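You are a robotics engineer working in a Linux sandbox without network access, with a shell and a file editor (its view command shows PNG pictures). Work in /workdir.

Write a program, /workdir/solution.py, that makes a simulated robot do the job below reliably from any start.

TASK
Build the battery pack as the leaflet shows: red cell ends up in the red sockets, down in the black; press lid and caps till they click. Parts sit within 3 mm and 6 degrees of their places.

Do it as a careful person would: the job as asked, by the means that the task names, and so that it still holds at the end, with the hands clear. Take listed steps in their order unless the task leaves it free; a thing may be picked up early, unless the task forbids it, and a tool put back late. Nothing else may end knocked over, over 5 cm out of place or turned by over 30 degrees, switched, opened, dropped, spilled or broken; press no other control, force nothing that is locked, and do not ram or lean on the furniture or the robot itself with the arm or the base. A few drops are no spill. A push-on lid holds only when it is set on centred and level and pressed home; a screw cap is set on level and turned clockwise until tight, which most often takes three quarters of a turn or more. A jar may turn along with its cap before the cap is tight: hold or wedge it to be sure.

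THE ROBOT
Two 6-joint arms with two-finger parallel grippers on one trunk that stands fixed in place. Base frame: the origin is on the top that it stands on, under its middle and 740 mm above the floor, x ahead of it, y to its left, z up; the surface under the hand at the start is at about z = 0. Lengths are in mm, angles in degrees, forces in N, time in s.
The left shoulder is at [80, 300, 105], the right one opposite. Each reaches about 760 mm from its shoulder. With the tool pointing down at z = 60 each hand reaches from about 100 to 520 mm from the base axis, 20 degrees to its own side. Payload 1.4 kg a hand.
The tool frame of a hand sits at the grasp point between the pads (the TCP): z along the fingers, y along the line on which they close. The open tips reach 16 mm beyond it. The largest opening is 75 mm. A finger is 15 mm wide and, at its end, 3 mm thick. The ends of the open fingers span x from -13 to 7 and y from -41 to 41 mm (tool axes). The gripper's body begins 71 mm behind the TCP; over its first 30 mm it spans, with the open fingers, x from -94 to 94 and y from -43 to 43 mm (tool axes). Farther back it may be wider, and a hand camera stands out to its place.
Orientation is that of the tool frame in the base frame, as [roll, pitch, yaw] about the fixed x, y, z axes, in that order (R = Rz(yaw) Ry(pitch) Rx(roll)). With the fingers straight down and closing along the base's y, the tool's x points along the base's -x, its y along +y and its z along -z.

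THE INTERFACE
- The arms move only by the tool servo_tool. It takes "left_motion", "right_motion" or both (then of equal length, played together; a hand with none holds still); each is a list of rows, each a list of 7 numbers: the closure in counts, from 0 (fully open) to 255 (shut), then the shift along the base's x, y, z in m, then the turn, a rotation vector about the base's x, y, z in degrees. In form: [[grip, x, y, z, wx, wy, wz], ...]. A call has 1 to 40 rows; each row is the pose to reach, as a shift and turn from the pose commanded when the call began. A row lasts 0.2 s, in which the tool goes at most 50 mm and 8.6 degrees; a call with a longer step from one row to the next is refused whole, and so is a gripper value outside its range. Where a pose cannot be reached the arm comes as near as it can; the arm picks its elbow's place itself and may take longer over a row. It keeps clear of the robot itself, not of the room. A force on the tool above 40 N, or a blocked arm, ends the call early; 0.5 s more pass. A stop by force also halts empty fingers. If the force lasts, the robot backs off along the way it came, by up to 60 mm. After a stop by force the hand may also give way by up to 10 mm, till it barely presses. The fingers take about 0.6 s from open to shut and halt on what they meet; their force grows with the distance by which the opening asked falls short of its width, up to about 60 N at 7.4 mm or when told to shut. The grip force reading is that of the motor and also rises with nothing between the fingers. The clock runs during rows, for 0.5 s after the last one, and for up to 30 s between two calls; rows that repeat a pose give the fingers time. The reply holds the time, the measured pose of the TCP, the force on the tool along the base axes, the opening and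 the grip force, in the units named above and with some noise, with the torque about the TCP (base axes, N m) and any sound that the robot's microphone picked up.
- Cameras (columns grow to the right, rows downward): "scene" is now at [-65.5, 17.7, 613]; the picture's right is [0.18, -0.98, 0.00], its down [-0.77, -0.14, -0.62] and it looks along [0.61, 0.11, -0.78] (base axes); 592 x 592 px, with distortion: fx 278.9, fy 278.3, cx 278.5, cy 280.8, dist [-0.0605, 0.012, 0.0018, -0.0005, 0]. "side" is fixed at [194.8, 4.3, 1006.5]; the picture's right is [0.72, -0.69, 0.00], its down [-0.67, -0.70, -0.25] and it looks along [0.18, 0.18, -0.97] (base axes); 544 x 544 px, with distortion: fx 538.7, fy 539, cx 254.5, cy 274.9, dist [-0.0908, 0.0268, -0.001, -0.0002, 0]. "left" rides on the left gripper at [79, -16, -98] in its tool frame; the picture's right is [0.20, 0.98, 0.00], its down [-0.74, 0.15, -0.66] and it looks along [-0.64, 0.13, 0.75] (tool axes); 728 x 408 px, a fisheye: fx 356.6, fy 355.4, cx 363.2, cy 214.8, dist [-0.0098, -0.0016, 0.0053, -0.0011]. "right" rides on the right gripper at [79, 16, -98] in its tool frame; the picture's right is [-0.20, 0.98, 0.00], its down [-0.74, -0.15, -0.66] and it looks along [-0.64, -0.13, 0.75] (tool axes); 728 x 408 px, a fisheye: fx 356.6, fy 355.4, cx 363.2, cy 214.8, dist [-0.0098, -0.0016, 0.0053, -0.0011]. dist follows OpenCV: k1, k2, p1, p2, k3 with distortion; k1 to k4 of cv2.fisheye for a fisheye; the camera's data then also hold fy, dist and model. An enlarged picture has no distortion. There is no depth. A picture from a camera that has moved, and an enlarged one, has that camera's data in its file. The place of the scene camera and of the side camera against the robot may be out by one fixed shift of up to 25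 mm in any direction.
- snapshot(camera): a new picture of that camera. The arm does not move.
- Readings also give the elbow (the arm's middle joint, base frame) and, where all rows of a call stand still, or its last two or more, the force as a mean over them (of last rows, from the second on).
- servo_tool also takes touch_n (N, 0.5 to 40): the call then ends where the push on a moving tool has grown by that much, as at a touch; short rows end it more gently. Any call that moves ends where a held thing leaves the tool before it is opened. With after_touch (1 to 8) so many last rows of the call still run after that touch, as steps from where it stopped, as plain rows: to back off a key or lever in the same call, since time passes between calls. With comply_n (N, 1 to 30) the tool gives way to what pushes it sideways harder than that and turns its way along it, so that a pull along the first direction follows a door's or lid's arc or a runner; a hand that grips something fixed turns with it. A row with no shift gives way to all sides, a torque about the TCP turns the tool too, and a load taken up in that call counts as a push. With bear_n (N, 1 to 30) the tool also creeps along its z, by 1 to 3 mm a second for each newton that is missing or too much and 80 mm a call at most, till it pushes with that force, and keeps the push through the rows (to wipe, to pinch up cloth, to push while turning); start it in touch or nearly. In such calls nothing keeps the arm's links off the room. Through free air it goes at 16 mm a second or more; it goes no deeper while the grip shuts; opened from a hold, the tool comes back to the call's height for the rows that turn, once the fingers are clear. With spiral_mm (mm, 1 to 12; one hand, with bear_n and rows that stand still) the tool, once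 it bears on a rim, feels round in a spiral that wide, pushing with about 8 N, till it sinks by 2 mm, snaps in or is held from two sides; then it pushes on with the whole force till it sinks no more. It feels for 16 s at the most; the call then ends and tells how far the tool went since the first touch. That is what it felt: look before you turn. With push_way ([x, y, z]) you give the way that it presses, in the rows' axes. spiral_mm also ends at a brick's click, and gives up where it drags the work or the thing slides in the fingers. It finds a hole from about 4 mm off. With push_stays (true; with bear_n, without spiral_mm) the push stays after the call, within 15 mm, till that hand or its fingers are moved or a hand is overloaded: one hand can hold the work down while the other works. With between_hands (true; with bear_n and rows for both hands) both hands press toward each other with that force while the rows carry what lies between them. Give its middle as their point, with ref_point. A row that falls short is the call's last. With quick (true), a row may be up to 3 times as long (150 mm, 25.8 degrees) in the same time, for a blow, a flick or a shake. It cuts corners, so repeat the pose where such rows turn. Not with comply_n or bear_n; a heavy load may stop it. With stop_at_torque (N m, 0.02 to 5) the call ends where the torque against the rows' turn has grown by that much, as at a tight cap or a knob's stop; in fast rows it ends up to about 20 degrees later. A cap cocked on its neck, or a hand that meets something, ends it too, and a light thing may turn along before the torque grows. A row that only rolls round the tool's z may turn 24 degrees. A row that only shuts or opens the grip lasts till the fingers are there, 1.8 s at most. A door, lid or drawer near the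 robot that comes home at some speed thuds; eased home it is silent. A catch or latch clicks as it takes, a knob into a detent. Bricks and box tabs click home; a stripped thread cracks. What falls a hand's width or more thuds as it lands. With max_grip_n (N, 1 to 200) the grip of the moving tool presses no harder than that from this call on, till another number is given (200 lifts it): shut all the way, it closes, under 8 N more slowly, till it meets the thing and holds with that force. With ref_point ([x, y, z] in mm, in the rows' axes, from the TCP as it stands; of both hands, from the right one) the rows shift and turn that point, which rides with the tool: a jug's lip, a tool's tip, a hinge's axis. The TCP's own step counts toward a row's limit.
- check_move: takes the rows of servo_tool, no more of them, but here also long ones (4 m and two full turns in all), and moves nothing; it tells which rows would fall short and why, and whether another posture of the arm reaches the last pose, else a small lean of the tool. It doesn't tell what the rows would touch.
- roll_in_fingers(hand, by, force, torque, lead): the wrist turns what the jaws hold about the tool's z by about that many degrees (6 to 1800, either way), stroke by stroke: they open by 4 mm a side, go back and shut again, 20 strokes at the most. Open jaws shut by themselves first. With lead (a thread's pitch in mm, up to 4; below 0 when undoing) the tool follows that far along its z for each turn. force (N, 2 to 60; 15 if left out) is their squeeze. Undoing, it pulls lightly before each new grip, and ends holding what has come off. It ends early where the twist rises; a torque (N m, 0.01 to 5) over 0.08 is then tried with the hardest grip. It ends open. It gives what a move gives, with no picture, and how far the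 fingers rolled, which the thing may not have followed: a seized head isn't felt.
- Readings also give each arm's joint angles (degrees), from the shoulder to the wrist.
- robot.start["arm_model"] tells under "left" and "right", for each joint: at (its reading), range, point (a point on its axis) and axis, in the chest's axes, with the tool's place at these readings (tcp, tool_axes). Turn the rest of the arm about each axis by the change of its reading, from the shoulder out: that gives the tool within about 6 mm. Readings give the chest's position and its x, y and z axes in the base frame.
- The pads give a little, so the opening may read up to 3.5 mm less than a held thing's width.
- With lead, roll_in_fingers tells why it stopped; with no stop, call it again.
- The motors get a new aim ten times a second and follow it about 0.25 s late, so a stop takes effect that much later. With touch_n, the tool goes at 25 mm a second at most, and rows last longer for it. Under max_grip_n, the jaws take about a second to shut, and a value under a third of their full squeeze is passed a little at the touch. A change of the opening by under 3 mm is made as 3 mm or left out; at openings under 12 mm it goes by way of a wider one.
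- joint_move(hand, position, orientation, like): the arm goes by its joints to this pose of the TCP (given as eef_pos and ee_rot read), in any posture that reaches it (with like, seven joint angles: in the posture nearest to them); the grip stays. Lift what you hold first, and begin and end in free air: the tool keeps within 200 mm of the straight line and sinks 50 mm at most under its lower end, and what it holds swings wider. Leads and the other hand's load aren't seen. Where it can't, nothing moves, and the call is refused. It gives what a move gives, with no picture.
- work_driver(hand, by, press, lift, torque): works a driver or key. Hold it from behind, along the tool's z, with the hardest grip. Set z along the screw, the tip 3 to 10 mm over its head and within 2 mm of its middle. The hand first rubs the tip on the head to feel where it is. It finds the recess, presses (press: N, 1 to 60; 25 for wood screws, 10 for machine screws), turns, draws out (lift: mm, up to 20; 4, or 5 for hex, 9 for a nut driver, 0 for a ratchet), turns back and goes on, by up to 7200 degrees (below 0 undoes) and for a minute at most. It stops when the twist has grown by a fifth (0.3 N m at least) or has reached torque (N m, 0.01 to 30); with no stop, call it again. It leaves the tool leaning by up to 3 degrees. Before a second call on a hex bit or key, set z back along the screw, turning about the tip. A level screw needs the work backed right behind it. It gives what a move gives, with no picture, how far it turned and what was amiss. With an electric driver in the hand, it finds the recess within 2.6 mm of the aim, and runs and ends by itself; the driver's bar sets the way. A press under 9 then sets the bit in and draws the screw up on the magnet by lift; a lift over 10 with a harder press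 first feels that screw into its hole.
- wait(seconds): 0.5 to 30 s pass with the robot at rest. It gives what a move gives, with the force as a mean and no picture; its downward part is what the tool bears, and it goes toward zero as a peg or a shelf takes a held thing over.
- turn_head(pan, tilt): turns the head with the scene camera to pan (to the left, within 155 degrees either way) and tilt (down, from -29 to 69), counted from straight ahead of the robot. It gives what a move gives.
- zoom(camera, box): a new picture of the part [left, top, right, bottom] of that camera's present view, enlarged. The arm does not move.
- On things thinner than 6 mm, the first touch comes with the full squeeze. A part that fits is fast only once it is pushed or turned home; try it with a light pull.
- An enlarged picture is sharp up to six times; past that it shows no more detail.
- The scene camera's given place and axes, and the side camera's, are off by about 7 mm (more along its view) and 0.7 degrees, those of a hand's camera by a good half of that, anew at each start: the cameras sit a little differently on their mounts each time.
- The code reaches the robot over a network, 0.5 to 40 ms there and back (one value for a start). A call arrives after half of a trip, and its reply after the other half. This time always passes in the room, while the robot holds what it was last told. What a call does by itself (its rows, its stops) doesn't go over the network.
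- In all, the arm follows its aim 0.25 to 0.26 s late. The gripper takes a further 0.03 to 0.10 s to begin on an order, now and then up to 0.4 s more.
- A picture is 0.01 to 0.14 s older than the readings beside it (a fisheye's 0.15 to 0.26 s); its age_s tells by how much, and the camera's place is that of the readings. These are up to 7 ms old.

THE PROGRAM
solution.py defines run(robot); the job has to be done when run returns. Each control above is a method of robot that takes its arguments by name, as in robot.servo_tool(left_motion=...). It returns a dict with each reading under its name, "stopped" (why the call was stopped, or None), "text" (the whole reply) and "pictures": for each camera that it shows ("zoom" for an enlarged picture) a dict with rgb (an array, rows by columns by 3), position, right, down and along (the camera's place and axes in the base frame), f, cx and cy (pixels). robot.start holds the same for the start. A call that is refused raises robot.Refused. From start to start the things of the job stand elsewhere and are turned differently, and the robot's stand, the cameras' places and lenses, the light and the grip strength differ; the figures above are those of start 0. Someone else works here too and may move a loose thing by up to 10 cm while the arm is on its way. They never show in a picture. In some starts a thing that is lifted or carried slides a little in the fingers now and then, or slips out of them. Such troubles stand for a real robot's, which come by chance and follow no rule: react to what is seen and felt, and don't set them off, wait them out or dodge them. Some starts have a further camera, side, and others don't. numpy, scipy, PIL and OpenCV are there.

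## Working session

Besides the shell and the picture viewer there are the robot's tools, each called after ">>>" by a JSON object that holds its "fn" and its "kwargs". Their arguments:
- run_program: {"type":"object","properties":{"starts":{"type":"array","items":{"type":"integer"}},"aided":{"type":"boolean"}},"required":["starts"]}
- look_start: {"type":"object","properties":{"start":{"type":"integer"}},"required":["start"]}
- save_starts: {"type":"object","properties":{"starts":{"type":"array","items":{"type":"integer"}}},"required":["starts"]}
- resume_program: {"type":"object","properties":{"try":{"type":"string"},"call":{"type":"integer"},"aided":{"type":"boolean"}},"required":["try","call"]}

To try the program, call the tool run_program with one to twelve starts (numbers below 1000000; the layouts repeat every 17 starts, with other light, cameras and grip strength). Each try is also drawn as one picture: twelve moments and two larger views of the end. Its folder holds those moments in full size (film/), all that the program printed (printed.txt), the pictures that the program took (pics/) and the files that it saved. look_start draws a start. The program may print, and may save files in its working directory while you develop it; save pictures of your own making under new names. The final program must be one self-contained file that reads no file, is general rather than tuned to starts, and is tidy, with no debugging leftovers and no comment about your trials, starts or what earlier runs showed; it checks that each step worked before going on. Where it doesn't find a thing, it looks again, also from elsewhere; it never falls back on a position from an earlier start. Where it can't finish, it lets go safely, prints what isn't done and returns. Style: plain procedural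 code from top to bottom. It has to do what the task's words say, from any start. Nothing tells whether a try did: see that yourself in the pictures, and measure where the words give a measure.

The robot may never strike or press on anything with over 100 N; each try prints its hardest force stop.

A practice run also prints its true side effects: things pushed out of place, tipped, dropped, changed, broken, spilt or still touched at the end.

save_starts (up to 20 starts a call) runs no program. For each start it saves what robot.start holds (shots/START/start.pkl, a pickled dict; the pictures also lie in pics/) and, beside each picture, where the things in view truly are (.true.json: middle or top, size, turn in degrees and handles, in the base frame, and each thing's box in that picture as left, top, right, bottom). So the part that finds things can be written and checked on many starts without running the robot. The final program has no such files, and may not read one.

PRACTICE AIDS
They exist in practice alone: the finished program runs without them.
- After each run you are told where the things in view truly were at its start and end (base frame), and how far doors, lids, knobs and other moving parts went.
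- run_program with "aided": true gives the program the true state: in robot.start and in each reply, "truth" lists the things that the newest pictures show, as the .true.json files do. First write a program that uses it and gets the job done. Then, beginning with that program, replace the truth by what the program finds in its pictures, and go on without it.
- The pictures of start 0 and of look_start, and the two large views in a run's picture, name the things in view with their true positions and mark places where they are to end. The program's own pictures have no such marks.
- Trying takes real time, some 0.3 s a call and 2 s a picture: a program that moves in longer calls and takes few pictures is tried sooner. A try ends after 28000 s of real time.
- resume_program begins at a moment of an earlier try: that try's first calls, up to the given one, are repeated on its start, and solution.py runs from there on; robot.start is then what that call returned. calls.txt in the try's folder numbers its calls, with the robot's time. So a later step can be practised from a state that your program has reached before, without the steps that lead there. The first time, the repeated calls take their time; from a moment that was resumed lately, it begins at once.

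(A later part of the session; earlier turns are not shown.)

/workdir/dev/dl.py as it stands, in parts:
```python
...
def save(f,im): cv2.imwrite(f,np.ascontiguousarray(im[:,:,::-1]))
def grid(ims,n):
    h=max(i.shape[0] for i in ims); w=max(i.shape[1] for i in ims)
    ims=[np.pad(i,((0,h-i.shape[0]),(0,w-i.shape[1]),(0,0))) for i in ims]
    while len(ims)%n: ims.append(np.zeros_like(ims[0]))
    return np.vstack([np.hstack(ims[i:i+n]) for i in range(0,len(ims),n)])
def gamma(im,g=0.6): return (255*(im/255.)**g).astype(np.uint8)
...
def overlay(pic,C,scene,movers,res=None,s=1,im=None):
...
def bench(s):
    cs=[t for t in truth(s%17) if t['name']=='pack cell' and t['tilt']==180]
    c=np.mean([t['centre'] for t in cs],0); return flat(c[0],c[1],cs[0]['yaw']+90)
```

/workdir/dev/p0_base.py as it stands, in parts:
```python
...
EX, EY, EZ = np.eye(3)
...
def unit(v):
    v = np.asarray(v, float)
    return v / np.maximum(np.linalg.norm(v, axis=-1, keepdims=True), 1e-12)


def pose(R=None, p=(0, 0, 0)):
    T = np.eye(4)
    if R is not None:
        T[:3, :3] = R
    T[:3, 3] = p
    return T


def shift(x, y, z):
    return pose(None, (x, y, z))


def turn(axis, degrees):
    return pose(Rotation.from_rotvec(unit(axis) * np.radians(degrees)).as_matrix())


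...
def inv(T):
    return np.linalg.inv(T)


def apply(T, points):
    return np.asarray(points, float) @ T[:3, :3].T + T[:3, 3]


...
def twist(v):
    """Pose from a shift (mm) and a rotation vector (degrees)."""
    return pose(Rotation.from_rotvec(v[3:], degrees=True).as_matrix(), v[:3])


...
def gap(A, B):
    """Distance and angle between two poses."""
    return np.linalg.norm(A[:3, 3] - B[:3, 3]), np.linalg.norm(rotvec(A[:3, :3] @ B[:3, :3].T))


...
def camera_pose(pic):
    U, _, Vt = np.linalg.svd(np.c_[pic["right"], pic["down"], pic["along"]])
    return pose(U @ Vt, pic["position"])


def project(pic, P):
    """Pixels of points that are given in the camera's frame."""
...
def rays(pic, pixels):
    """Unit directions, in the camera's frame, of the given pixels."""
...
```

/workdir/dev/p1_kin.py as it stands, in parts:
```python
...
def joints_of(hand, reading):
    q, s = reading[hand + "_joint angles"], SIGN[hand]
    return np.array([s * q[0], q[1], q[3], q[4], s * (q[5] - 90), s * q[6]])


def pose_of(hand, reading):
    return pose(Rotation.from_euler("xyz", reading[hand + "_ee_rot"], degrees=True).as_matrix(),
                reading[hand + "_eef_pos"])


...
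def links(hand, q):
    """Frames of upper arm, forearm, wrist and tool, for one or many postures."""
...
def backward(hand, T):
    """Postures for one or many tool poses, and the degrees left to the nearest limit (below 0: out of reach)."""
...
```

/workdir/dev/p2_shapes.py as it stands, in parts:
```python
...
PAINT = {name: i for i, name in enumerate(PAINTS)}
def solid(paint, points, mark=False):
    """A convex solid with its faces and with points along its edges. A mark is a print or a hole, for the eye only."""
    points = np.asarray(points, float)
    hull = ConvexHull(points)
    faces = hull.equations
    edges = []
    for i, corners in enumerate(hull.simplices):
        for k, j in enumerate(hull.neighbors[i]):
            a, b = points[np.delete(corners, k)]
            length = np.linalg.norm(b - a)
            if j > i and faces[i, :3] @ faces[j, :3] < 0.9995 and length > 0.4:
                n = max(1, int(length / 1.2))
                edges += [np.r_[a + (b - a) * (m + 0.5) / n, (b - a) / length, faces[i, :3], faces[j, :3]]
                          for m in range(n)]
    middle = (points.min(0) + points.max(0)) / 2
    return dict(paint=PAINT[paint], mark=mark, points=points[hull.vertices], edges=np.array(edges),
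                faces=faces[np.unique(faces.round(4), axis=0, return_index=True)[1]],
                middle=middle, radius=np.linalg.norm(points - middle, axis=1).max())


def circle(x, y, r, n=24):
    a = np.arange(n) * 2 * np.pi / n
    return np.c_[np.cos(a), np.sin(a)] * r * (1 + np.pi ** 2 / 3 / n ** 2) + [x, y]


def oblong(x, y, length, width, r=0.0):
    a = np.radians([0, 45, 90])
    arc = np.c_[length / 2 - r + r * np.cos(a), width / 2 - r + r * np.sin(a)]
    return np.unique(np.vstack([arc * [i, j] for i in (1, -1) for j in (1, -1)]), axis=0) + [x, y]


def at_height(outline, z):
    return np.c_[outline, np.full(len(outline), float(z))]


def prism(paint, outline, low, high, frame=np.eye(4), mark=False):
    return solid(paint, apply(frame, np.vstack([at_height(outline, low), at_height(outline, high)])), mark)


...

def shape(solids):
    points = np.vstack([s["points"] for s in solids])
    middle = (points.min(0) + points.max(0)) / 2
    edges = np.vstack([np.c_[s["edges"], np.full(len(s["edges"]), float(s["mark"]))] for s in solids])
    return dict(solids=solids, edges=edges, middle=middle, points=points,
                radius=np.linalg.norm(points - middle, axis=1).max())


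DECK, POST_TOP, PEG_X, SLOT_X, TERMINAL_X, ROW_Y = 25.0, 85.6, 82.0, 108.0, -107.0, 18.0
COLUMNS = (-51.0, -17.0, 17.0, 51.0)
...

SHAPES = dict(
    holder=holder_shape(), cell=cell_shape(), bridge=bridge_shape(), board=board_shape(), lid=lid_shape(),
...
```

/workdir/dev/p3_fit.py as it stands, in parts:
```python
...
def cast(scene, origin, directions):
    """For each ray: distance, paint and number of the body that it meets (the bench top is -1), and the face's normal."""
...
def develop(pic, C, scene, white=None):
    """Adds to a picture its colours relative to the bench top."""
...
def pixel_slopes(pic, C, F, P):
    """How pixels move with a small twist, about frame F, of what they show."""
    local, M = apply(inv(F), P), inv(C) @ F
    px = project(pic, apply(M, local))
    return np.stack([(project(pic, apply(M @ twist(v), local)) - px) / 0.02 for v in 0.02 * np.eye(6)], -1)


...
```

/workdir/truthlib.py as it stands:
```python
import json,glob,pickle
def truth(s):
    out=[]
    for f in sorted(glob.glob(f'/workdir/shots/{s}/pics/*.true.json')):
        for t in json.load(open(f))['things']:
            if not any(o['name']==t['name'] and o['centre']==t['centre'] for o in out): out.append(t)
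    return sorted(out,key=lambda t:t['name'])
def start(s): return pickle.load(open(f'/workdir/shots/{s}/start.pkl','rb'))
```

View /tmp/a.png

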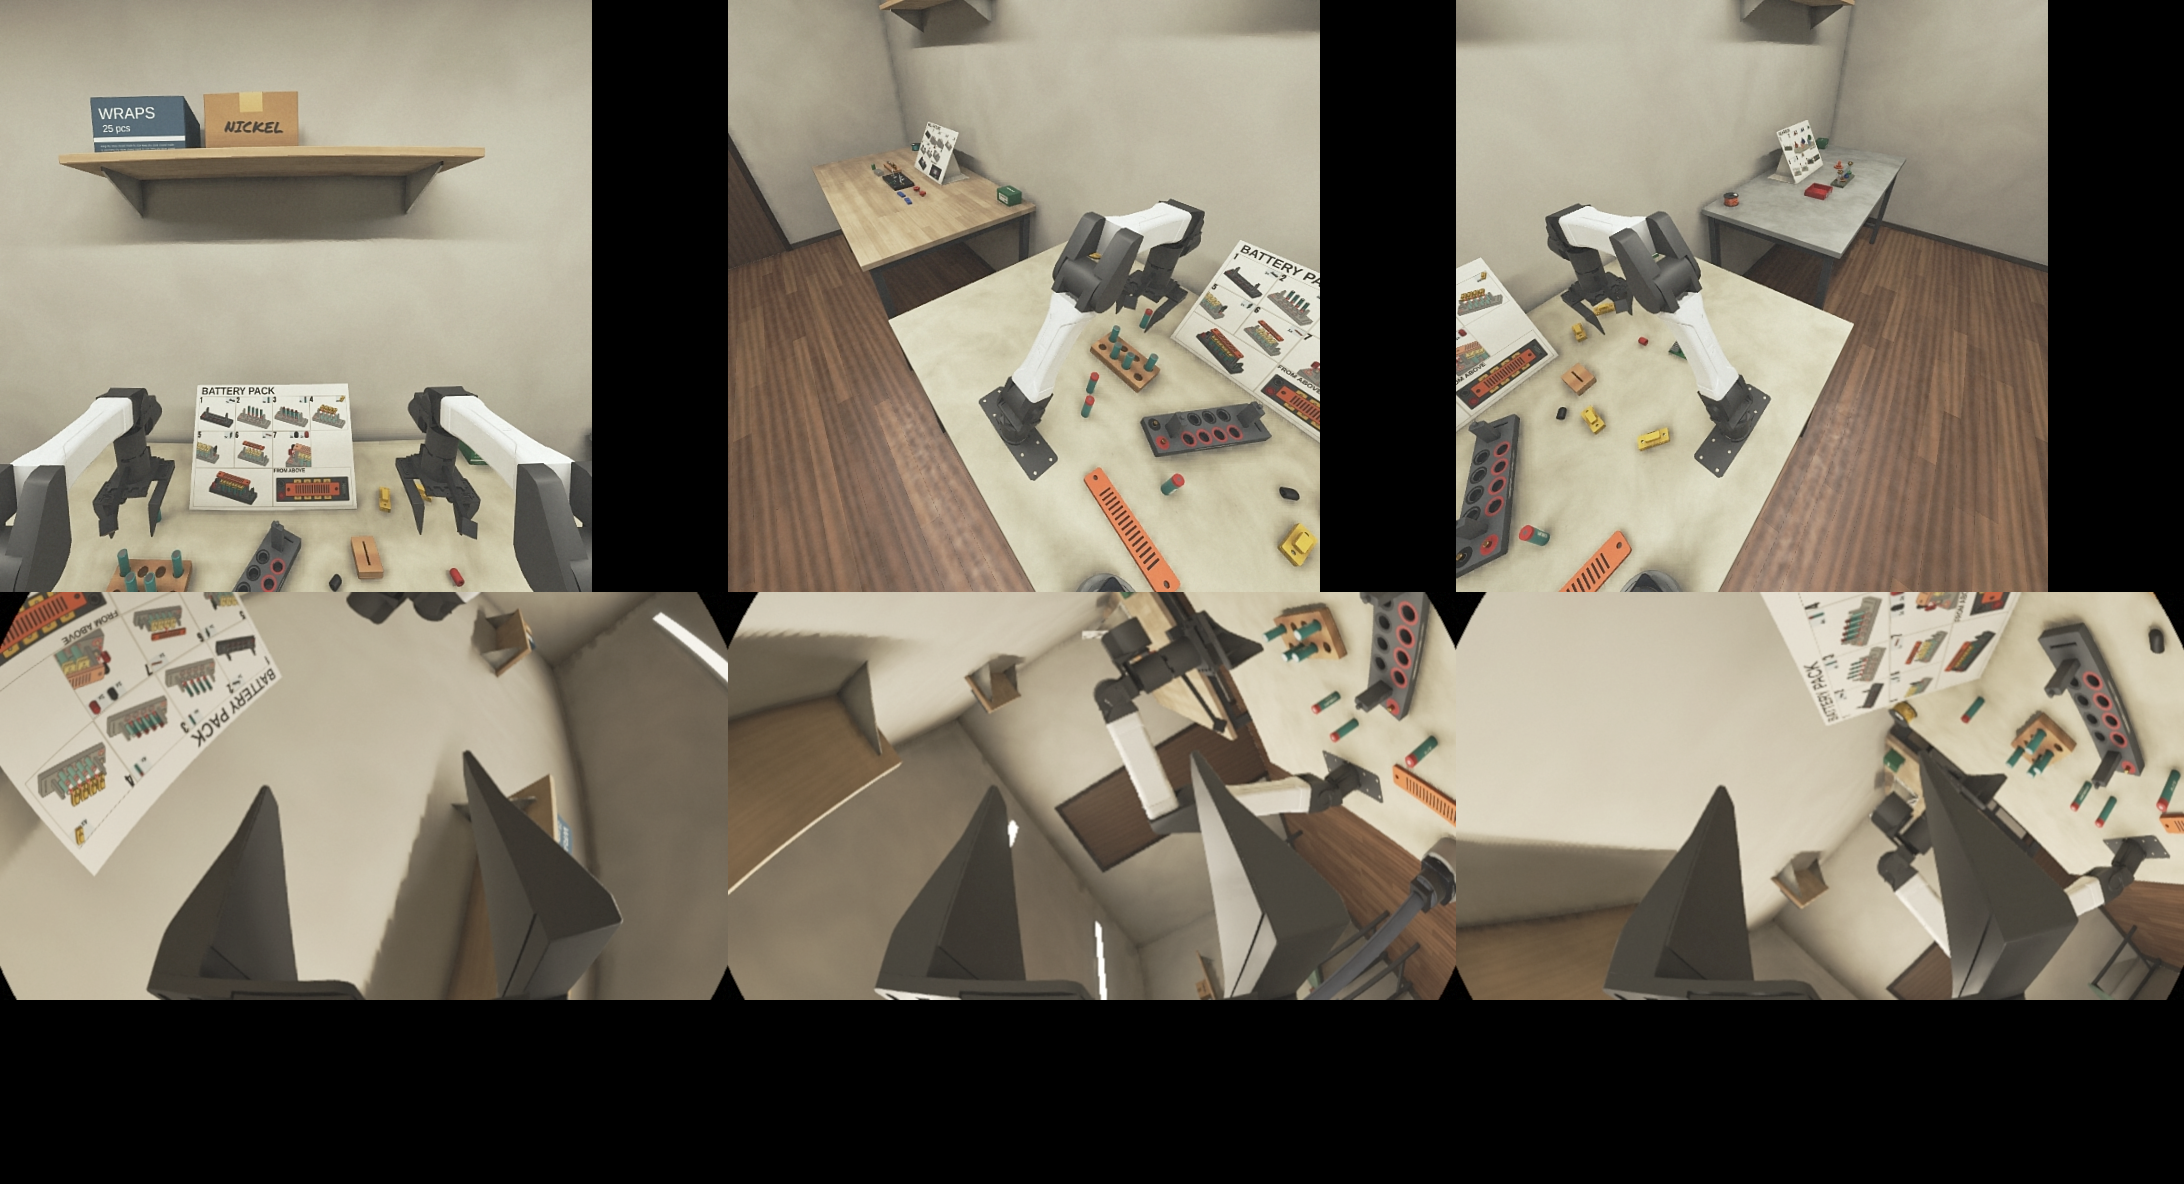

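```bash
cd /workdir/dev; cat > t8.py <<'E'
from dl import *
def box(paint,x,y,z,r=0.0): return prism(paint,oblong(np.mean(x),np.mean(y),x[1]-x[0],y[1]-y[0],r),*z)
ALONG_Y=pose(np.c_[EZ,EX,EY]); ALONG_X=pose(np.c_[EY,EZ,EX])
def rody(x,z,r,y): return prism('grip',circle(z,x,r,12),*y,ALONG_Y)
def rodx(y,z,r,x): return prism('grip',circle(y,z,r,12),*x,ALONG_X)
def arm(h):
    s=SIGN[h]
    return [shape([rody(0,0,32,(-45,45)),box('white',(-26,26),(-30,30),(20,230),8),rody(0,264,32,(-35,35))]),
    shape([box('grip',(-88,30),(-48,48),(-30,70),8),box('white',(-86,-34),(-28,28),(60,220),8),rody(-60,245,30,(-42,42))]),
    shape([box('grip',(-48,48),(-30,30),(25,104),8)]),
    shape([box('grip',(-95,7),(-45,45),(-95,-71)),prism('grip',circle(-44,0,30,12),-140,-95),box('grip',(-97,-75),(-20,20),(-125,-95)),
      box('grip',(74,102),(s*17-14,s*17+14),(-122,-94)),solid('grip',np.vstack([at_height(oblong(-18,0,10,10),z) for z in (-131,-121)]+[at_height(oblong(85,s*17,10,10),z) for z in (-120,-110)]))])]
L=pickle.load(open('/workdir/runs/012_start1/log.pkl','rb'))
ims=[]
for i in (1,2,6,7,9,10,11,12):
    e=L[i]; sc=[]
    for h in HANDS:
        sc+=list(zip(arm(h),links(h,joints_of(h,e['r']))))
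        sc.append((shape([box('grip',(-35,35),(-100,100),(0,6)),prism('grip',circle(0,0,38,12),6,80)]),shift(*FOOT[h][:2],0)))
    sc.append((shape([prism('grip',circle(0,0,55,12),0,10),solid('grip',np.vstack([at_height(circle(0,0,25,8),10),at_height(circle(-110,0,20,8),560)]))]),np.eye(4)))
    p=e['pic']; C=camera_pose(p)
    h,w=p['rgb'].shape[:2]; s=1.5
    px=(np.mgrid[0:int(w*s),0:int(h*s)].reshape(2,-1).T+0.5)/s-0.5
    body=cast(sc,C[:3,3],rays(p,px)@C[:3,:3].T)[2].reshape(int(w*s),int(h*s)).T
    im=cv2.resize(gamma(p['rgb'],0.6),None,fx=s,fy=s); edge=(body!=np.roll(body,1,0))|(body!=np.roll(body,1,1)); im[edge]=(0,255,255); ims.append(im)
save('/tmp/a.png',grid([ims[i] for i in (0,2,4,6)],2)); save('/tmp/b.png',grid([ims[i] for i in (3,5,7,1)],2))
E
python t8.py
```

```text
(no output)
```

View /tmp/a.png

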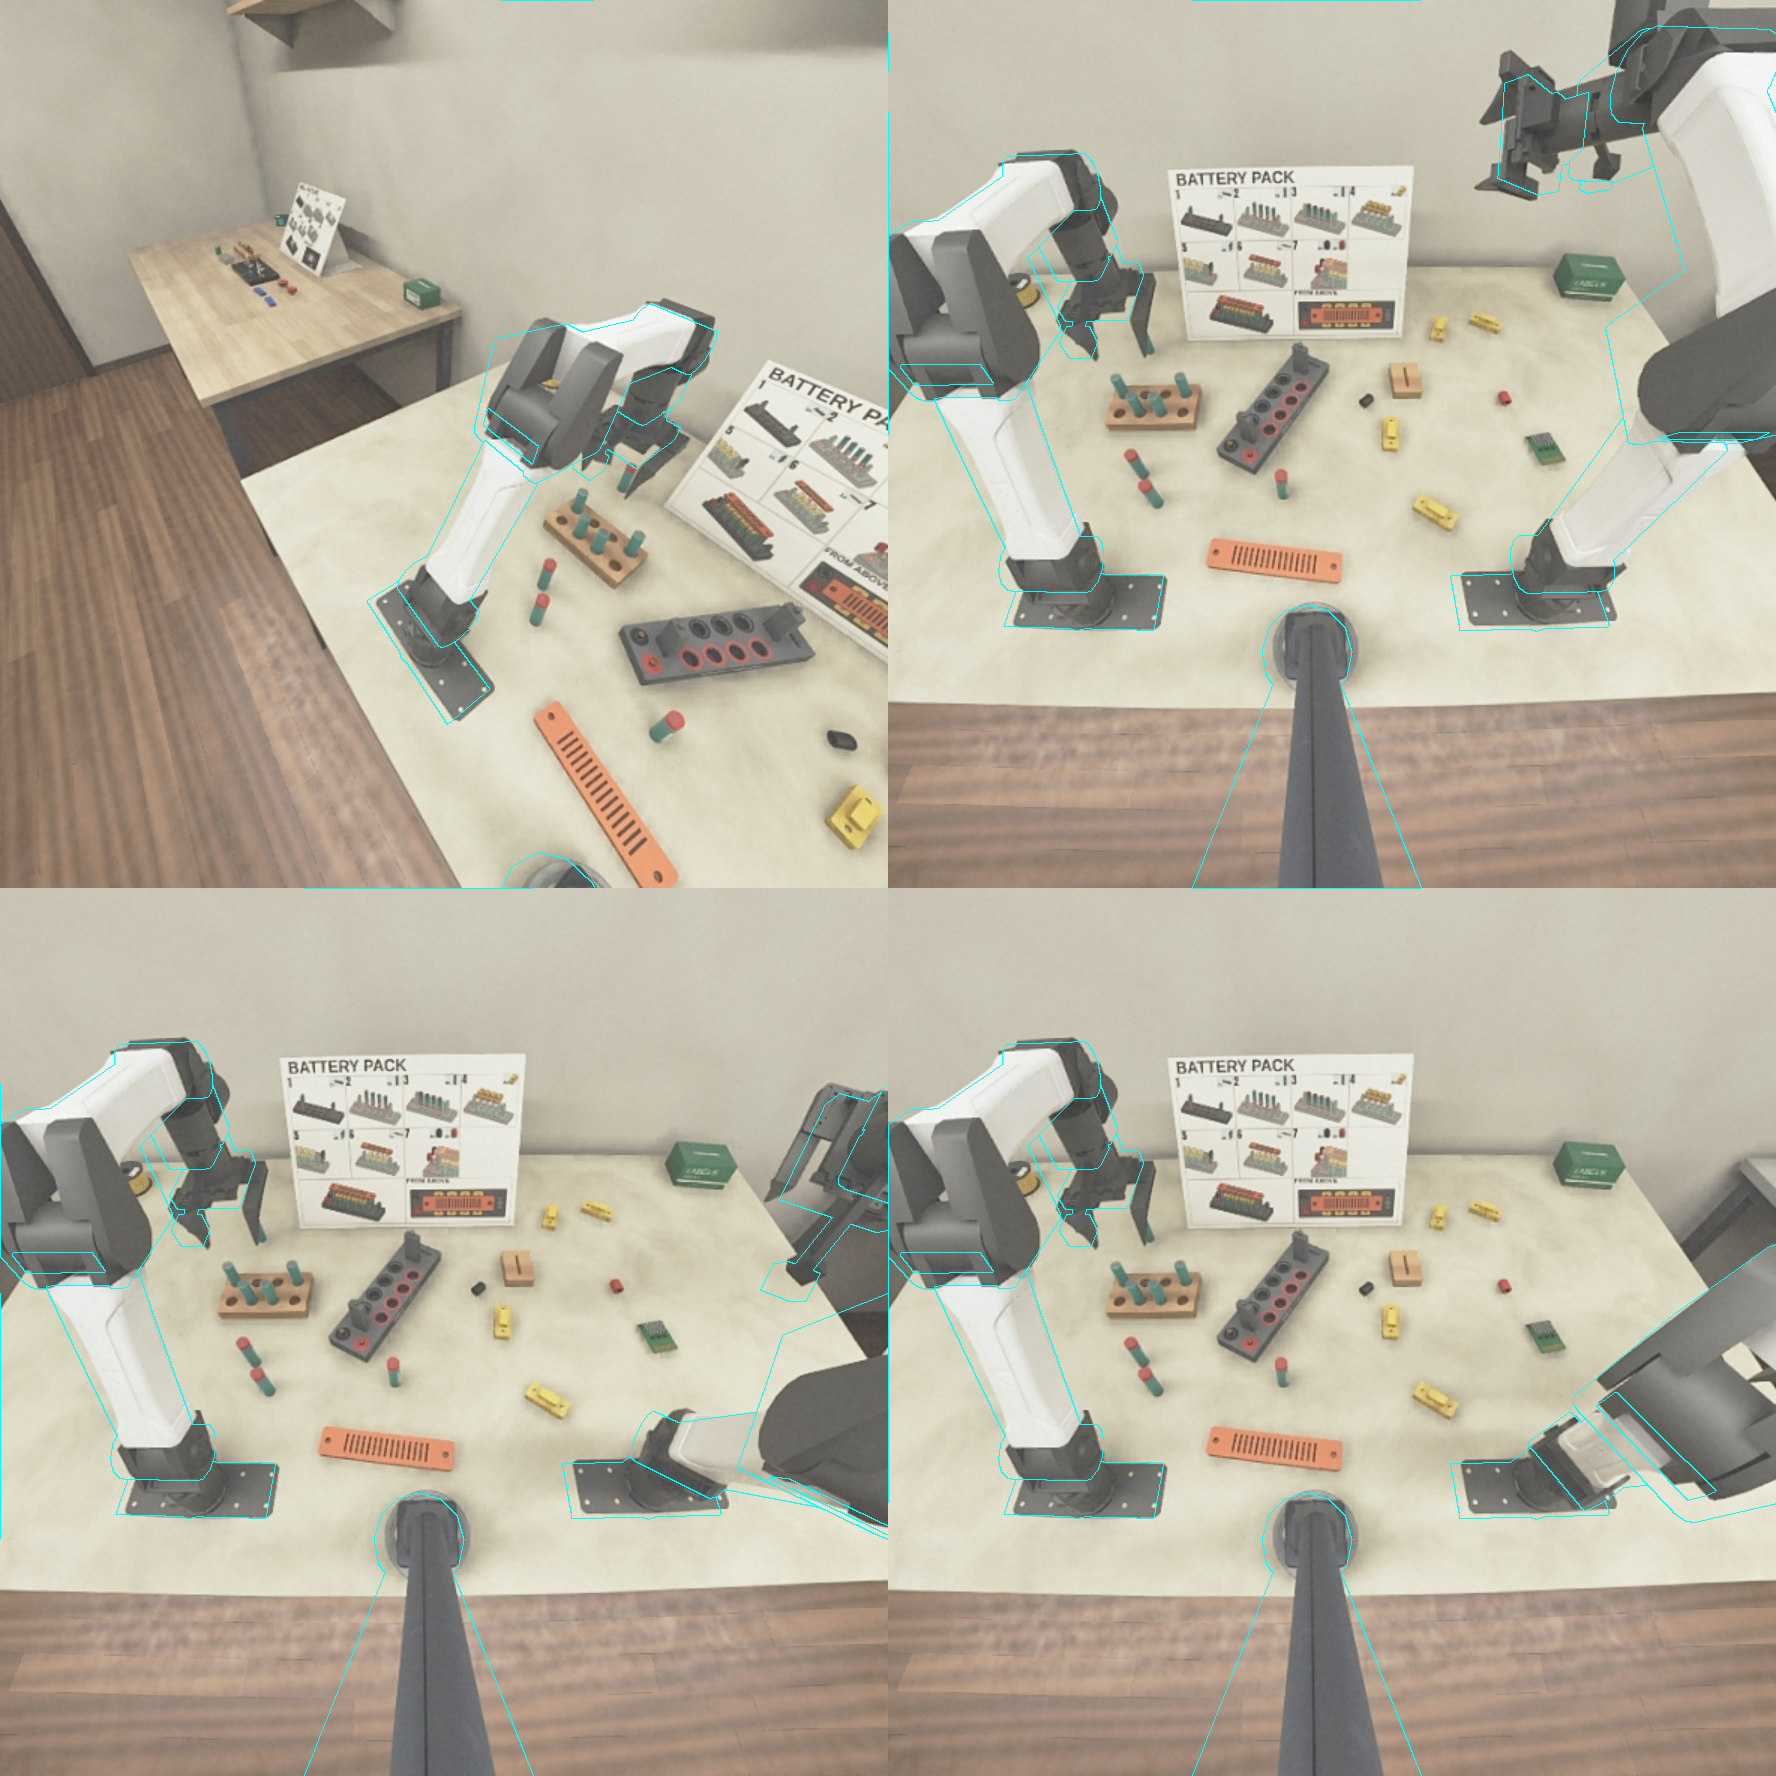

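```bash
cd /workdir/dev; python -c "
import cv2
im=cv2.imread('/tmp/b.png'); print(im.shape); cv2.imwrite('/tmp/b.png',im[:816,:])"
```

```text
(1776, 1776, 3)
```

View /tmp/b.png

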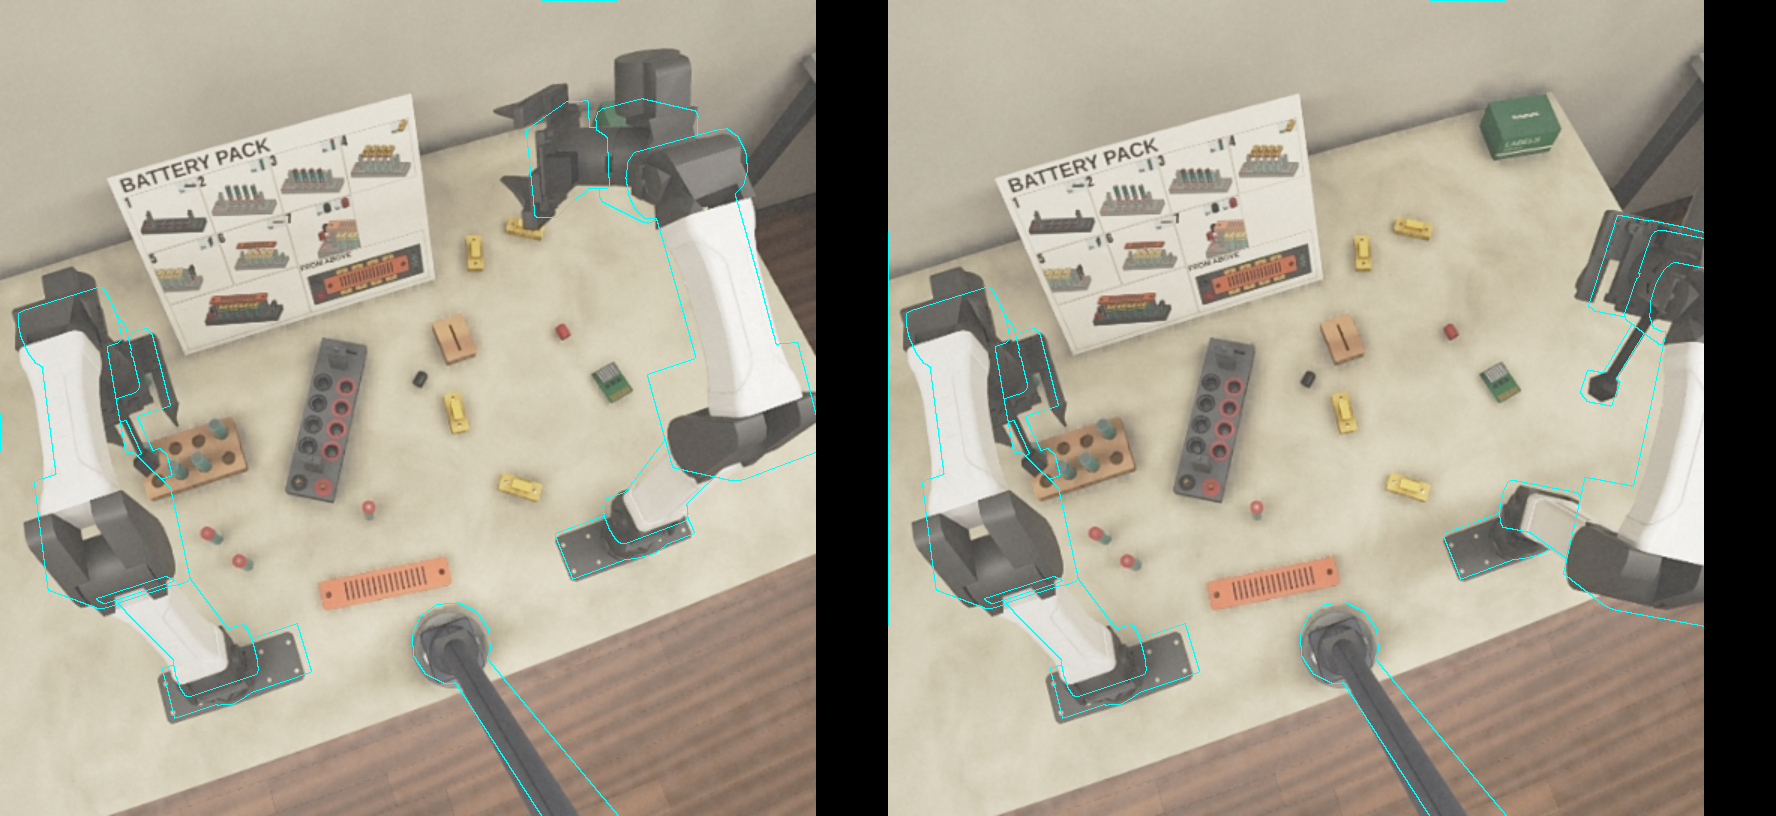

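```bash
cd /workdir/dev; python - <<'E'
s=open('p2_shapes.py').read()
a=s.index('def shape(solids):'); b=s.index('DECK, POST_TOP')
s=s[:a]+'''def box(paint, x, y, z, r=0.0):
    return prism(paint, oblong(np.mean(x), np.mean(y), x[1] - x[0], y[1] - y[0], r), *z)


def rod(paint, a, b, r):
    axis = unit(np.subtract(b, a))
    x = unit(np.cross(axis, [0.3, 0.5, 0.8]))
    return prism(paint, circle(0, 0, r, 12), 0, np.linalg.norm(np.subtract(b, a)), pose(np.c_[x, np.cross(axis, x), axis], a))


def shape(solids):
    points = np.vstack([s["points"] for s in solids])
    middle = (points.min(0) + points.max(0)) / 2
    return dict(solids=solids, edges=np.vstack([s["edges"] for s in solids]), middle=middle, points=points,
                radius=np.linalg.norm(points - middle, axis=1).max())


'''+s[b:]
s=s.replace('''    middle = (points.min(0) + points.max(0)) / 2
    return dict(paint=PAINT[paint], mark=mark,''','''    middle = (points.min(0) + points.max(0)) / 2
    return dict(paint=PAINT[paint], mark=mark,''')
s+='''

def fingers_shape(opening):
    """In the tool frame."""
    s = []
    for side in (-1, 1):
        rings = [[[x, side * (opening / 2 + y), z] for x in (heel, 6.5) for y in (0.09 + 0.048 * (16 - z), outer)]
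                 for z, heel, outer in FINGER]
        s += [solid("grip", a + b) for a, b in zip(rings, rings[1:])]
    return shape(s + [box("any", (-96, 8), (-max(opening / 2 + 27, 45), max(opening / 2 + 27, 45)), (-95, -64))])


FINGER = ((16, -6.2, 3.17), (-10.4, -29.7, 7.67), (-53.8, -68.5, 25.4), (-71, -95, 25.4))


def link_shapes(hand):
    """Upper arm, forearm, wrist and the gripper without its fingers."""
    y = 17 * SIGN[hand]
    return [shape([rod("any", (0, -46, 0), (0, 46, 0), 36), box("any", (-28, 28), (-32, 32), (20, 290), 8)]),
            shape([box("any", (-90, 32), (-50, 50), (-32, 70), 8), box("any", (-88, -32), (-32, 32), (60, 220), 8),
                   rod("any", (-60, -45, 245), (-60, 45, 245), 33)]),
            shape([box("any", (-92, 34), (-32, 32), (20, 106), 8)]),
            shape([rod("any", (-44, 0, -150), (-44, 0, -95), 32), box("any", (-98, -70), (-22, 22), (-126, -95)),
                   box("any", (84, 102), (y - 14, y + 14), (-124, -102)), rod("any", (-18, 0, -126), (85, y, -115), 7)])]


LINKS = {hand: link_shapes(hand) for hand in HANDS}
STANDS = shape([rod("any", (0, 0, 0), (0, 0, 12), 58), box("any", (-32, 32), (-32, 32), (0, 60)),
                rod("any", (0, 0, 30), (-130, 0, 560), 18)]
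               + [box("any", (24, 96), (y - 101, y + 101), (0, 20)) for y in (-300, 300)]
               + [rod("any", (60, y, 0), (60, y, 75), 40) for y in (-300, 300)])
'''
s=s.replace('''SHAPES = dict(''','''def leaflet_shape(width=430.0, height=330.0, lean=20.0):
    """Origin under the middle of its lower edge, x toward the wall."""
    face = turn(EY, lean) @ pose(np.c_[EY, EZ, EX])
    return shape([prism("white", oblong(0, height / 2, width, height), 0, 4, face),
                  solid("any", [[x, y, z] for y in (-width / 2 + 60, width / 2 - 60) for x, z in ((10, 0), (170, 0), (85, 190))])])


SHAPES = dict(leaflet=leaflet_shape(),''')
open('p2_shapes.py','w').write(s)
E
cat > /tmp/a.py <<'E'
import sys; sys.path.insert(0,'/workdir/dev')
from dl import *
L=pickle.load(open('/workdir/runs/012_start1/log.pkl','rb'))
sc=L[11]['pic']; sd=L[12]['pic']
# leaflet corners, scene and side (pixels read off the overlays)
a=(np.array([[1168-888,1058-888],[1413-888,1053-888],[1402-888,1226-888],[1187-888,1228-888]])+0.5)/1.5-0.5
b=(np.array([[107,178],[412,94],[435,281],[185,354]])+0.5)/1.5-0.5
for u,v in zip(a,b):
    A=np.zeros((3,3)); g=np.zeros(3)
    for p,x in ((sc,u),(sd,v)):
        C=camera_pose(p); d=C[:3,:3]@rays(p,x)[0]; M=np.eye(3)-np.outer(d,d); A+=M; g+=M@C[:3,3]
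    print(np.linalg.solve(A,g))
E
python /tmp/a.py
```

```text
[701.45 244.   266.6 ]
[ 682.24 -174.08  283.24]
[ 525.53 -173.     36.18]
[550.35 244.35   4.57]
```

```bash
cd /workdir/dev; cat > p4_belief.py <<'E'


# ---------------------------------------------------------------- what is believed, and how well
# One Kalman filter holds the errors of both arms, of the cameras and of the things' poses. An arm's errors are
# a twist of its foot, and for each joint an offset, a sag under load and a backlash, and a rest that drifts.

NOW = {}
THINGS = []
ERROR = {}
ARMS = {}
BELIEF = dict(cov=np.zeros((0, 0)), rows={})
DRIFT = np.array([0.7, 0.7, 0.7, 0.13, 0.13, 0.13])
ARM_SPREAD = np.r_[3, 3, 3, 0.5, 0.5, 0.5, [2.5] * 6, 0, 0.15, 0.25, 0.6, 0.6, 0, 0.15, 0.03, 0.03, 0.05, 0.08, 0.08, DRIFT]


def variances(*spread):
    return np.diag(np.square(np.hstack(spread), dtype=float))


def enlist(name, cov):
    """Forgets how well the named errors were known, and starts them anew."""
    if name not in BELIEF["rows"]:
        n = len(BELIEF["cov"])
        BELIEF["rows"][name], BELIEF["cov"] = slice(n, n + len(cov)), np.pad(BELIEF["cov"], (0, len(cov)))
    k, P = BELIEF["rows"][name], BELIEF["cov"]
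    P[k], P[:, k] = 0, 0
    P[k, k] = cov


def loosen(thing, cov):
    k = BELIEF["rows"][thing["name"]]
    BELIEF["cov"][k, k] += cov


def begin(start):
    NOW.update(start)
    ERROR["scene"] = np.zeros(9)
    enlist("scene", variances([10] * 3, 5, 5, 8, [0.6] * 3))
    for hand in HANDS:
        tool = pose_of(hand, start)
        ERROR[hand], ERROR[hand + " camera"] = np.zeros(30), np.zeros(6)
        enlist(hand, variances(ARM_SPREAD))
        enlist(hand + " camera", variances([3.2] * 3, [0.35] * 3))
        ARMS[hand] = dict(read=tool, lash=np.zeros(6), grip=0.0, mount=inv(tool) @ camera_pose(start["pictures"][hand]))


def note_pose(hand, read):
    """Takes a new reading of the tool's pose. The farther the arm went, the less is known of its drift."""
    distance, degrees = gap(ARMS[hand]["read"], read)
    keep = np.exp(-distance / 300 - degrees / 60)
    k, P = np.arange(BELIEF["rows"][hand].stop - 6, BELIEF["rows"][hand].stop), BELIEF["cov"]
    P[k] *= keep
    P[:, k] *= keep
    P[k, k] += (1 - keep ** 2) * DRIFT ** 2
    ERROR[hand][24:] *= keep
    ARMS[hand]["read"] = read


def lever(F):
    """Turns a small twist about frame F into the same twist about the base frame."""
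    R = F[:3, :3]
    return np.block([[R, np.radians(np.cross(F[:3, 3], R.T).T)], [np.zeros((3, 3)), R]])


def joint_axes(hand, q):
    """Twist of each joint about the base frame, and the torque of the arm's weight on it."""
    F = links(hand, q)
    P, wrist = F[:, :3, 3], apply(F[3], -TCP_AT)
    axes = np.array([EZ, F[0, :3, 1], F[0, :3, 1], F[0, :3, 1], F[2, :3, 0], F[3, :3, 2]])
    points = np.array([FOOT[hand], P[0], P[1], P[2], wrist, wrist])
    weights = np.array([(P[0] + P[1]) / 2, (P[1] + P[2]) / 2, P[2], apply(F[3], [-44, 0, -130])])
    carried = np.array([0.012, 0.010, 0.004, 0.009]) * (np.arange(4) >= np.array([0, 0, 1, 3, 3, 3])[:, None])
    moment = carried @ weights - carried.sum(1)[:, None] * points
    return np.vstack([np.radians(np.cross(points, axes)).T, axes.T]), np.sum(np.cross(moment, -EZ) * axes, 1)


def true_links(hand, read=None):
    """Where the links truly are when the tool's pose reads so."""
    e, read = ERROR[hand], ARMS[hand]["read"] if read is None else read
    q = backward(hand, read)[0]
    F = links(hand, q + e[6:12] + e[12:18] * joint_axes(hand, q)[1] + e[18:24] * ARMS[hand]["lash"])
    F[3] = F[3] @ twist(e[24:])
    return shift(*FOOT[hand]) @ twist(e[:6]) @ shift(*-FOOT[hand]) @ F


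def tool_of(hand):
    return true_links(hand)[3]


def reading_for(hand, T):
    """What the tool's pose has to read for the tool to be truly at T."""
    read = T @ inv(tool_of(hand)) @ ARMS[hand]["read"]
    for _ in range(4):
        read = T @ inv(true_links(hand, read)[3]) @ read
    return read


def frame_of(carrier):
    if carrier is None:
        return np.eye(4)
    return tool_of(carrier) if carrier in HANDS else place_of(named(carrier))


def place_of(thing):
    return frame_of(thing["on"]) @ thing["T"]


def named(name):
    return next((thing for thing in THINGS if thing["name"] == name), None)


def eye_of(pic):
    if pic["camera"] in HANDS:
        hand = pic["camera"]
        return tool_of(hand) @ ARMS[hand]["mount"] @ twist(ERROR[hand + " camera"])
    return shift(*ERROR["scene"][:3]) @ camera_pose(pic) @ twist(ERROR["scene"][3:])


def slopes(name):
    """How the pose of a tool or a thing changes, as a twist about the base frame, with all the errors."""
    H = np.zeros((6, len(BELIEF["cov"])))
    if name in HANDS:
        J, torque = joint_axes(name, backward(name, ARMS[name]["read"])[0])
        H[:, BELIEF["rows"][name]] = np.hstack([lever(shift(*FOOT[name])), J, J * torque, J * ARMS[name]["lash"],
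                                                lever(tool_of(name))])
    elif name is not None:
        thing = named(name)
        H = slopes(thing["on"])
        H[:, BELIEF["rows"][name]] = lever(frame_of(thing["on"]) @ shift(*thing["T"][:3, 3]))
    return H


def eye_slopes(pic):
    camera = pic["camera"]
    H = slopes(camera if camera in HANDS else None)
    if camera in HANDS:
        H[:, BELIEF["rows"][camera + " camera"]] = lever(eye_of(pic))
    else:
        H[:, BELIEF["rows"]["scene"]] = np.hstack([np.eye(6, 3), lever(eye_of(pic))])
    return H


def nudged(T, e):
    return pose(twist(e)[:3, :3] @ T[:3, :3], T[:3, 3] + e[:3])


def correct(H, info, pull):
    """Takes in a measurement of H times the errors, given by its information matrix and vector."""
    P = BELIEF["cov"]
    gain = P @ H.T @ np.linalg.inv(np.eye(len(H)) + info @ H @ P @ H.T)
    step = gain @ pull
    P = P - gain @ info @ H @ P
    BELIEF["cov"] = (P + P.T) / 2
    for name in ERROR:
        ERROR[name] += step[BELIEF["rows"][name]]
    for thing in THINGS:
        thing["T"] = nudged(thing["T"], step[BELIEF["rows"][thing["name"]]])


def doubt(a, b, F):
    """Covariance of the pose of a against b, as a twist about frame F."""
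    H = inv(lever(F)) @ (slopes(a) - slopes(b))
    return H @ BELIEF["cov"] @ H.T


def hand_over(thing, carrier):
    """From now on the thing rides on a hand, on another thing or (None) on the bench."""
    T, before = place_of(thing), slopes(thing["name"])
    thing["on"], thing["T"] = carrier, inv(frame_of(carrier)) @ T
    A = np.eye(len(BELIEF["cov"]))
    A[BELIEF["rows"][thing["name"]]] = inv(lever(frame_of(carrier) @ shift(*thing["T"][:3, 3]))) @ (before - slopes(carrier))
    BELIEF["cov"] = A @ BELIEF["cov"] @ A.T


def add_thing(kind, T, cov, on=None):
    names = [kind] + ["%s %d" % (kind, n) for n in range(2, 40)]
    thing = dict(name=next(name for name in names if not named(name)), kind=kind, T=T, on=on, seat=None)
    THINGS.append(thing)
    enlist(thing["name"], cov)
    return thing
E
cat > p5_look.py <<'E'


# ---------------------------------------------------------------- looking at known things

ROUND = ("cell", "red_cap", "black_cap")
FINGERS = {}


def fingers_of(hand):
    opening = round(2 * max(NOW[hand + "_grip_width"], 0)) / 2
    if opening not in FINGERS:
        FINGERS[opening] = fingers_shape(opening)
    return FINGERS[opening]


def whole_scene():
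    """The things in their order, then both hands' fingers, then the rest of the robot."""
    frames = {hand: true_links(hand) for hand in HANDS}
    carriers = {None: np.eye(4), **{hand: frames[hand][3] for hand in HANDS}}
    carriers.update({t["name"]: t["T"] for t in THINGS if t["on"] is None})
    return ([(SHAPES[t["kind"]], carriers[t["on"]] @ t["T"]) for t in THINGS]
            + [(fingers_of(hand), frames[hand][3]) for hand in HANDS]
            + [part for hand in HANDS for part in zip(LINKS[hand], frames[hand])] + [(STANDS, np.eye(4))])


def number_of(thing):
    return [t["name"] for t in THINGS].index(thing["name"])


def roughness(pic, C, F, radius):
    """Covariance of what a fit gets wrong however many edges it finds, about frame F."""
    sight = (F[:3, 3] - C[:3, 3]) @ F[:3, :3]
    blur = 0.1 + 0.25 * np.linalg.norm(sight) / pic["f"]
    R = variances([blur] * 3, [np.degrees(0.7 * blur / radius)] * 3)
    R[:3, :3] += np.outer(sight, sight) * (0.7 * blur / radius) ** 2
    return R


def examine(pic, thing, slack=None):
    """Fits a thing, or the fingers of a hand, to a picture. Changes nothing that is believed."""
    scene, C = whole_scene(), eye_of(pic)
    name = thing if thing in HANDS else thing["name"]
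    number = len(THINGS) + HANDS.index(name) if name in HANDS else number_of(thing)
    form, T = scene[number]
    F = T if name in HANDS else T @ shift(*form["middle"])
    H = inv(lever(F)) @ (slopes(name) - eye_slopes(pic))
    free = np.diag([1, 1, 1, 1, 1, float(name in HANDS or thing["kind"] not in ROUND)])
    rough = roughness(pic, C, F, form["radius"])
    expected = free @ (H @ BELIEF["cov"] @ H.T + rough) @ free
    cov = 2 * expected + (0 if slack is None else free @ slack @ free)
    J = pixel_slopes(pic, C, F, apply(T, form["points"][::7]))
    seen = fit(pic, C, scene, [number], F, cov, search=np.einsum("nij,jk,nik->n", J, cov, J).mean() > 2.5 ** 2)
    if seen is None:
        return None
    info, pull = free @ seen["info"] @ free, free @ (seen["info"] @ seen["twist"] + seen["pull"])
    soften = np.linalg.inv(np.eye(6) + info @ rough)
    shrink = np.linalg.inv(np.eye(6) + info @ expected)
    v = seen["twist"]
    seen.update(H=H, F=F, T=seen["move"] @ T, info=soften @ info, pull=soften @ pull, surprise=v @ shrink @ info @ v,
                cov=np.linalg.inv(soften @ info + np.linalg.inv(cov + 1e-8 * np.eye(6))))
    return seen


def absorb(seen):
    weight = min(1.0, 12 / max(seen["surprise"], 1e-6))
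    correct(seen["H"], weight * seen["info"], weight * seen["pull"])
E
cat >> dl.py <<'E'
KIND={'cell holder':'holder','pack cell':'cell','contact bridge':'bridge','balancer board':'board','pack lid':'lid','red terminal cap':'red_cap'}
def true_pose(t):
    k=KIND[t['name']]; c=np.array(t['centre'],float); R=turn(EZ,t['yaw'])
    if k=='cell': return k,shift(c[0],c[1],c[2]-0.5)@R@turn(EX,t['tilt'])
    if k in('holder','bridge','lid'): return k,shift(c[0],c[1],t['foot_top_z'][0])@R
    if k=='board': return k,shift(*c)@R@turn(EY,90)@shift(0,0,-28)
    return k,shift(*c)@R@turn(EY,90)
def reset():
    THINGS.clear(); ERROR.clear(); NOW.clear(); BELIEF.update(cov=np.zeros((0,0)),rows={})
def survey_log(s):
    L=pickle.load(open(glob.glob(f'/workdir/runs/0[01][019]_start{s}/log.pkl')[0],'rb'))
    for p in [L['wide']]+L['tiles']+L['near']: p['camera']='scene'
    return L
E
cat > t9.py <<'E'
from dl import *
import time
def calibrated(s,verbose=False):
    reset(); L=survey_log(s); begin(L['start'])
    for t in L['truth']:
        k,T=true_pose(t); add_thing(k,T,variances(.3,.3,.15,.15,.15,.3) if k not in('board','red_cap') else variances(.3,.3,.5,2,2,2))
    w=develop(L['wide'],eye_of(L['wide']),whole_scene())
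    for p in L['tiles']+L['near']: develop(p,None,None,w['white'])
    for pics,kinds in (([w],['holder','lid']),(L['near'],['holder','lid']),(L['near'],['bridge','cell'])):
        for t in THINGS:
            if t['kind'] not in kinds: continue
            p=min(pics,key=lambda p:np.linalg.norm(project(p,apply(inv(eye_of(p)),place_of(t)[:3,3]+[0,0,20]))-296))
            r=examine(p,t)
            if r is None: continue
            if verbose: print(t['name'],r['twist'],round(r['share'],2),round(r['count']),round(r['surprise'],1))
            if r['share']>0.35 and r['count']>25: absorb(r)
    return L
if __name__=='__main__':
    t0=time.time(); L=calibrated(3,True); print(ERROR['scene'],time.time()-t0)
    ims=[]
    for p in L['near']:
        ims.append(overlay(p,eye_of(p),whole_scene(),list(range(len(THINGS))))[150:-150,150:-150])
    save('/tmp/a.png',grid(ims,6))
E
python t9.py
```

```text
holder [-11.19   0.46   4.5   -0.04   0.58  -0.32] 0.67 186 1.3
lid [-1.82  1.39  1.96 -0.04  0.19 -0.26] 0.72 93 0.9
holder [ 0.71  0.8  -0.19  0.11  0.07 -0.21] 0.95 395 2.8
lid [ 0.12 -0.22 -1.66 -0.21 -0.24  0.05] 0.85 450 2.8
cell [-0.51  1.15 -0.81 -0.38 -0.01  0.  ] 0.81 119 1.7
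cell 2 [ 5.95  2.63 -4.6  -0.08  0.04  0.  ] 0.78 98 1.2
cell 3 [ 2.87 -3.41 -4.2  -0.04 -0.05 -0.  ] 0.86 101 1.6
cell 4 [ 0.95  0.2   0.09 -0.12 -0.01  0.  ] 0.7 118 3.7
cell 5 [ 0.17  0.13  0.14 -0.14 -0.29  0.  ] 0.53 124 0.5
cell 6 [-1.06  0.05  0.47 -0.47 -0.14 -0.  ] 0.52 84 1.3
cell 7 [ 2.57 -0.5  -1.81  0.32 -0.43 -0.  ] 0.36 99 1.3
cell 8 [-2.38  0.15  1.24  0.1  -0.2  -0.  ] 0.44 123 1.5
bridge [ 0.35  0.11  1.49  0.14 -0.06 -0.14] 0.89 155 1.3
bridge 2 [ 0.62 -0.47  0.21  0.13 -0.57  0.35] 0.83 159 5.0
bridge 3 [ 0.02  0.39  0.65  0.16 -0.23  0.09] 0.84 154 2.4
bridge 4 [ 0.13 -0.36  0.28  0.07 -0.11 -0.28] 0.92 168 1.1
[-0.75 -6.99 -1.3   2.01  0.51  0.18 -0.5  -0.27 -0.28] 2.379478931427002
```

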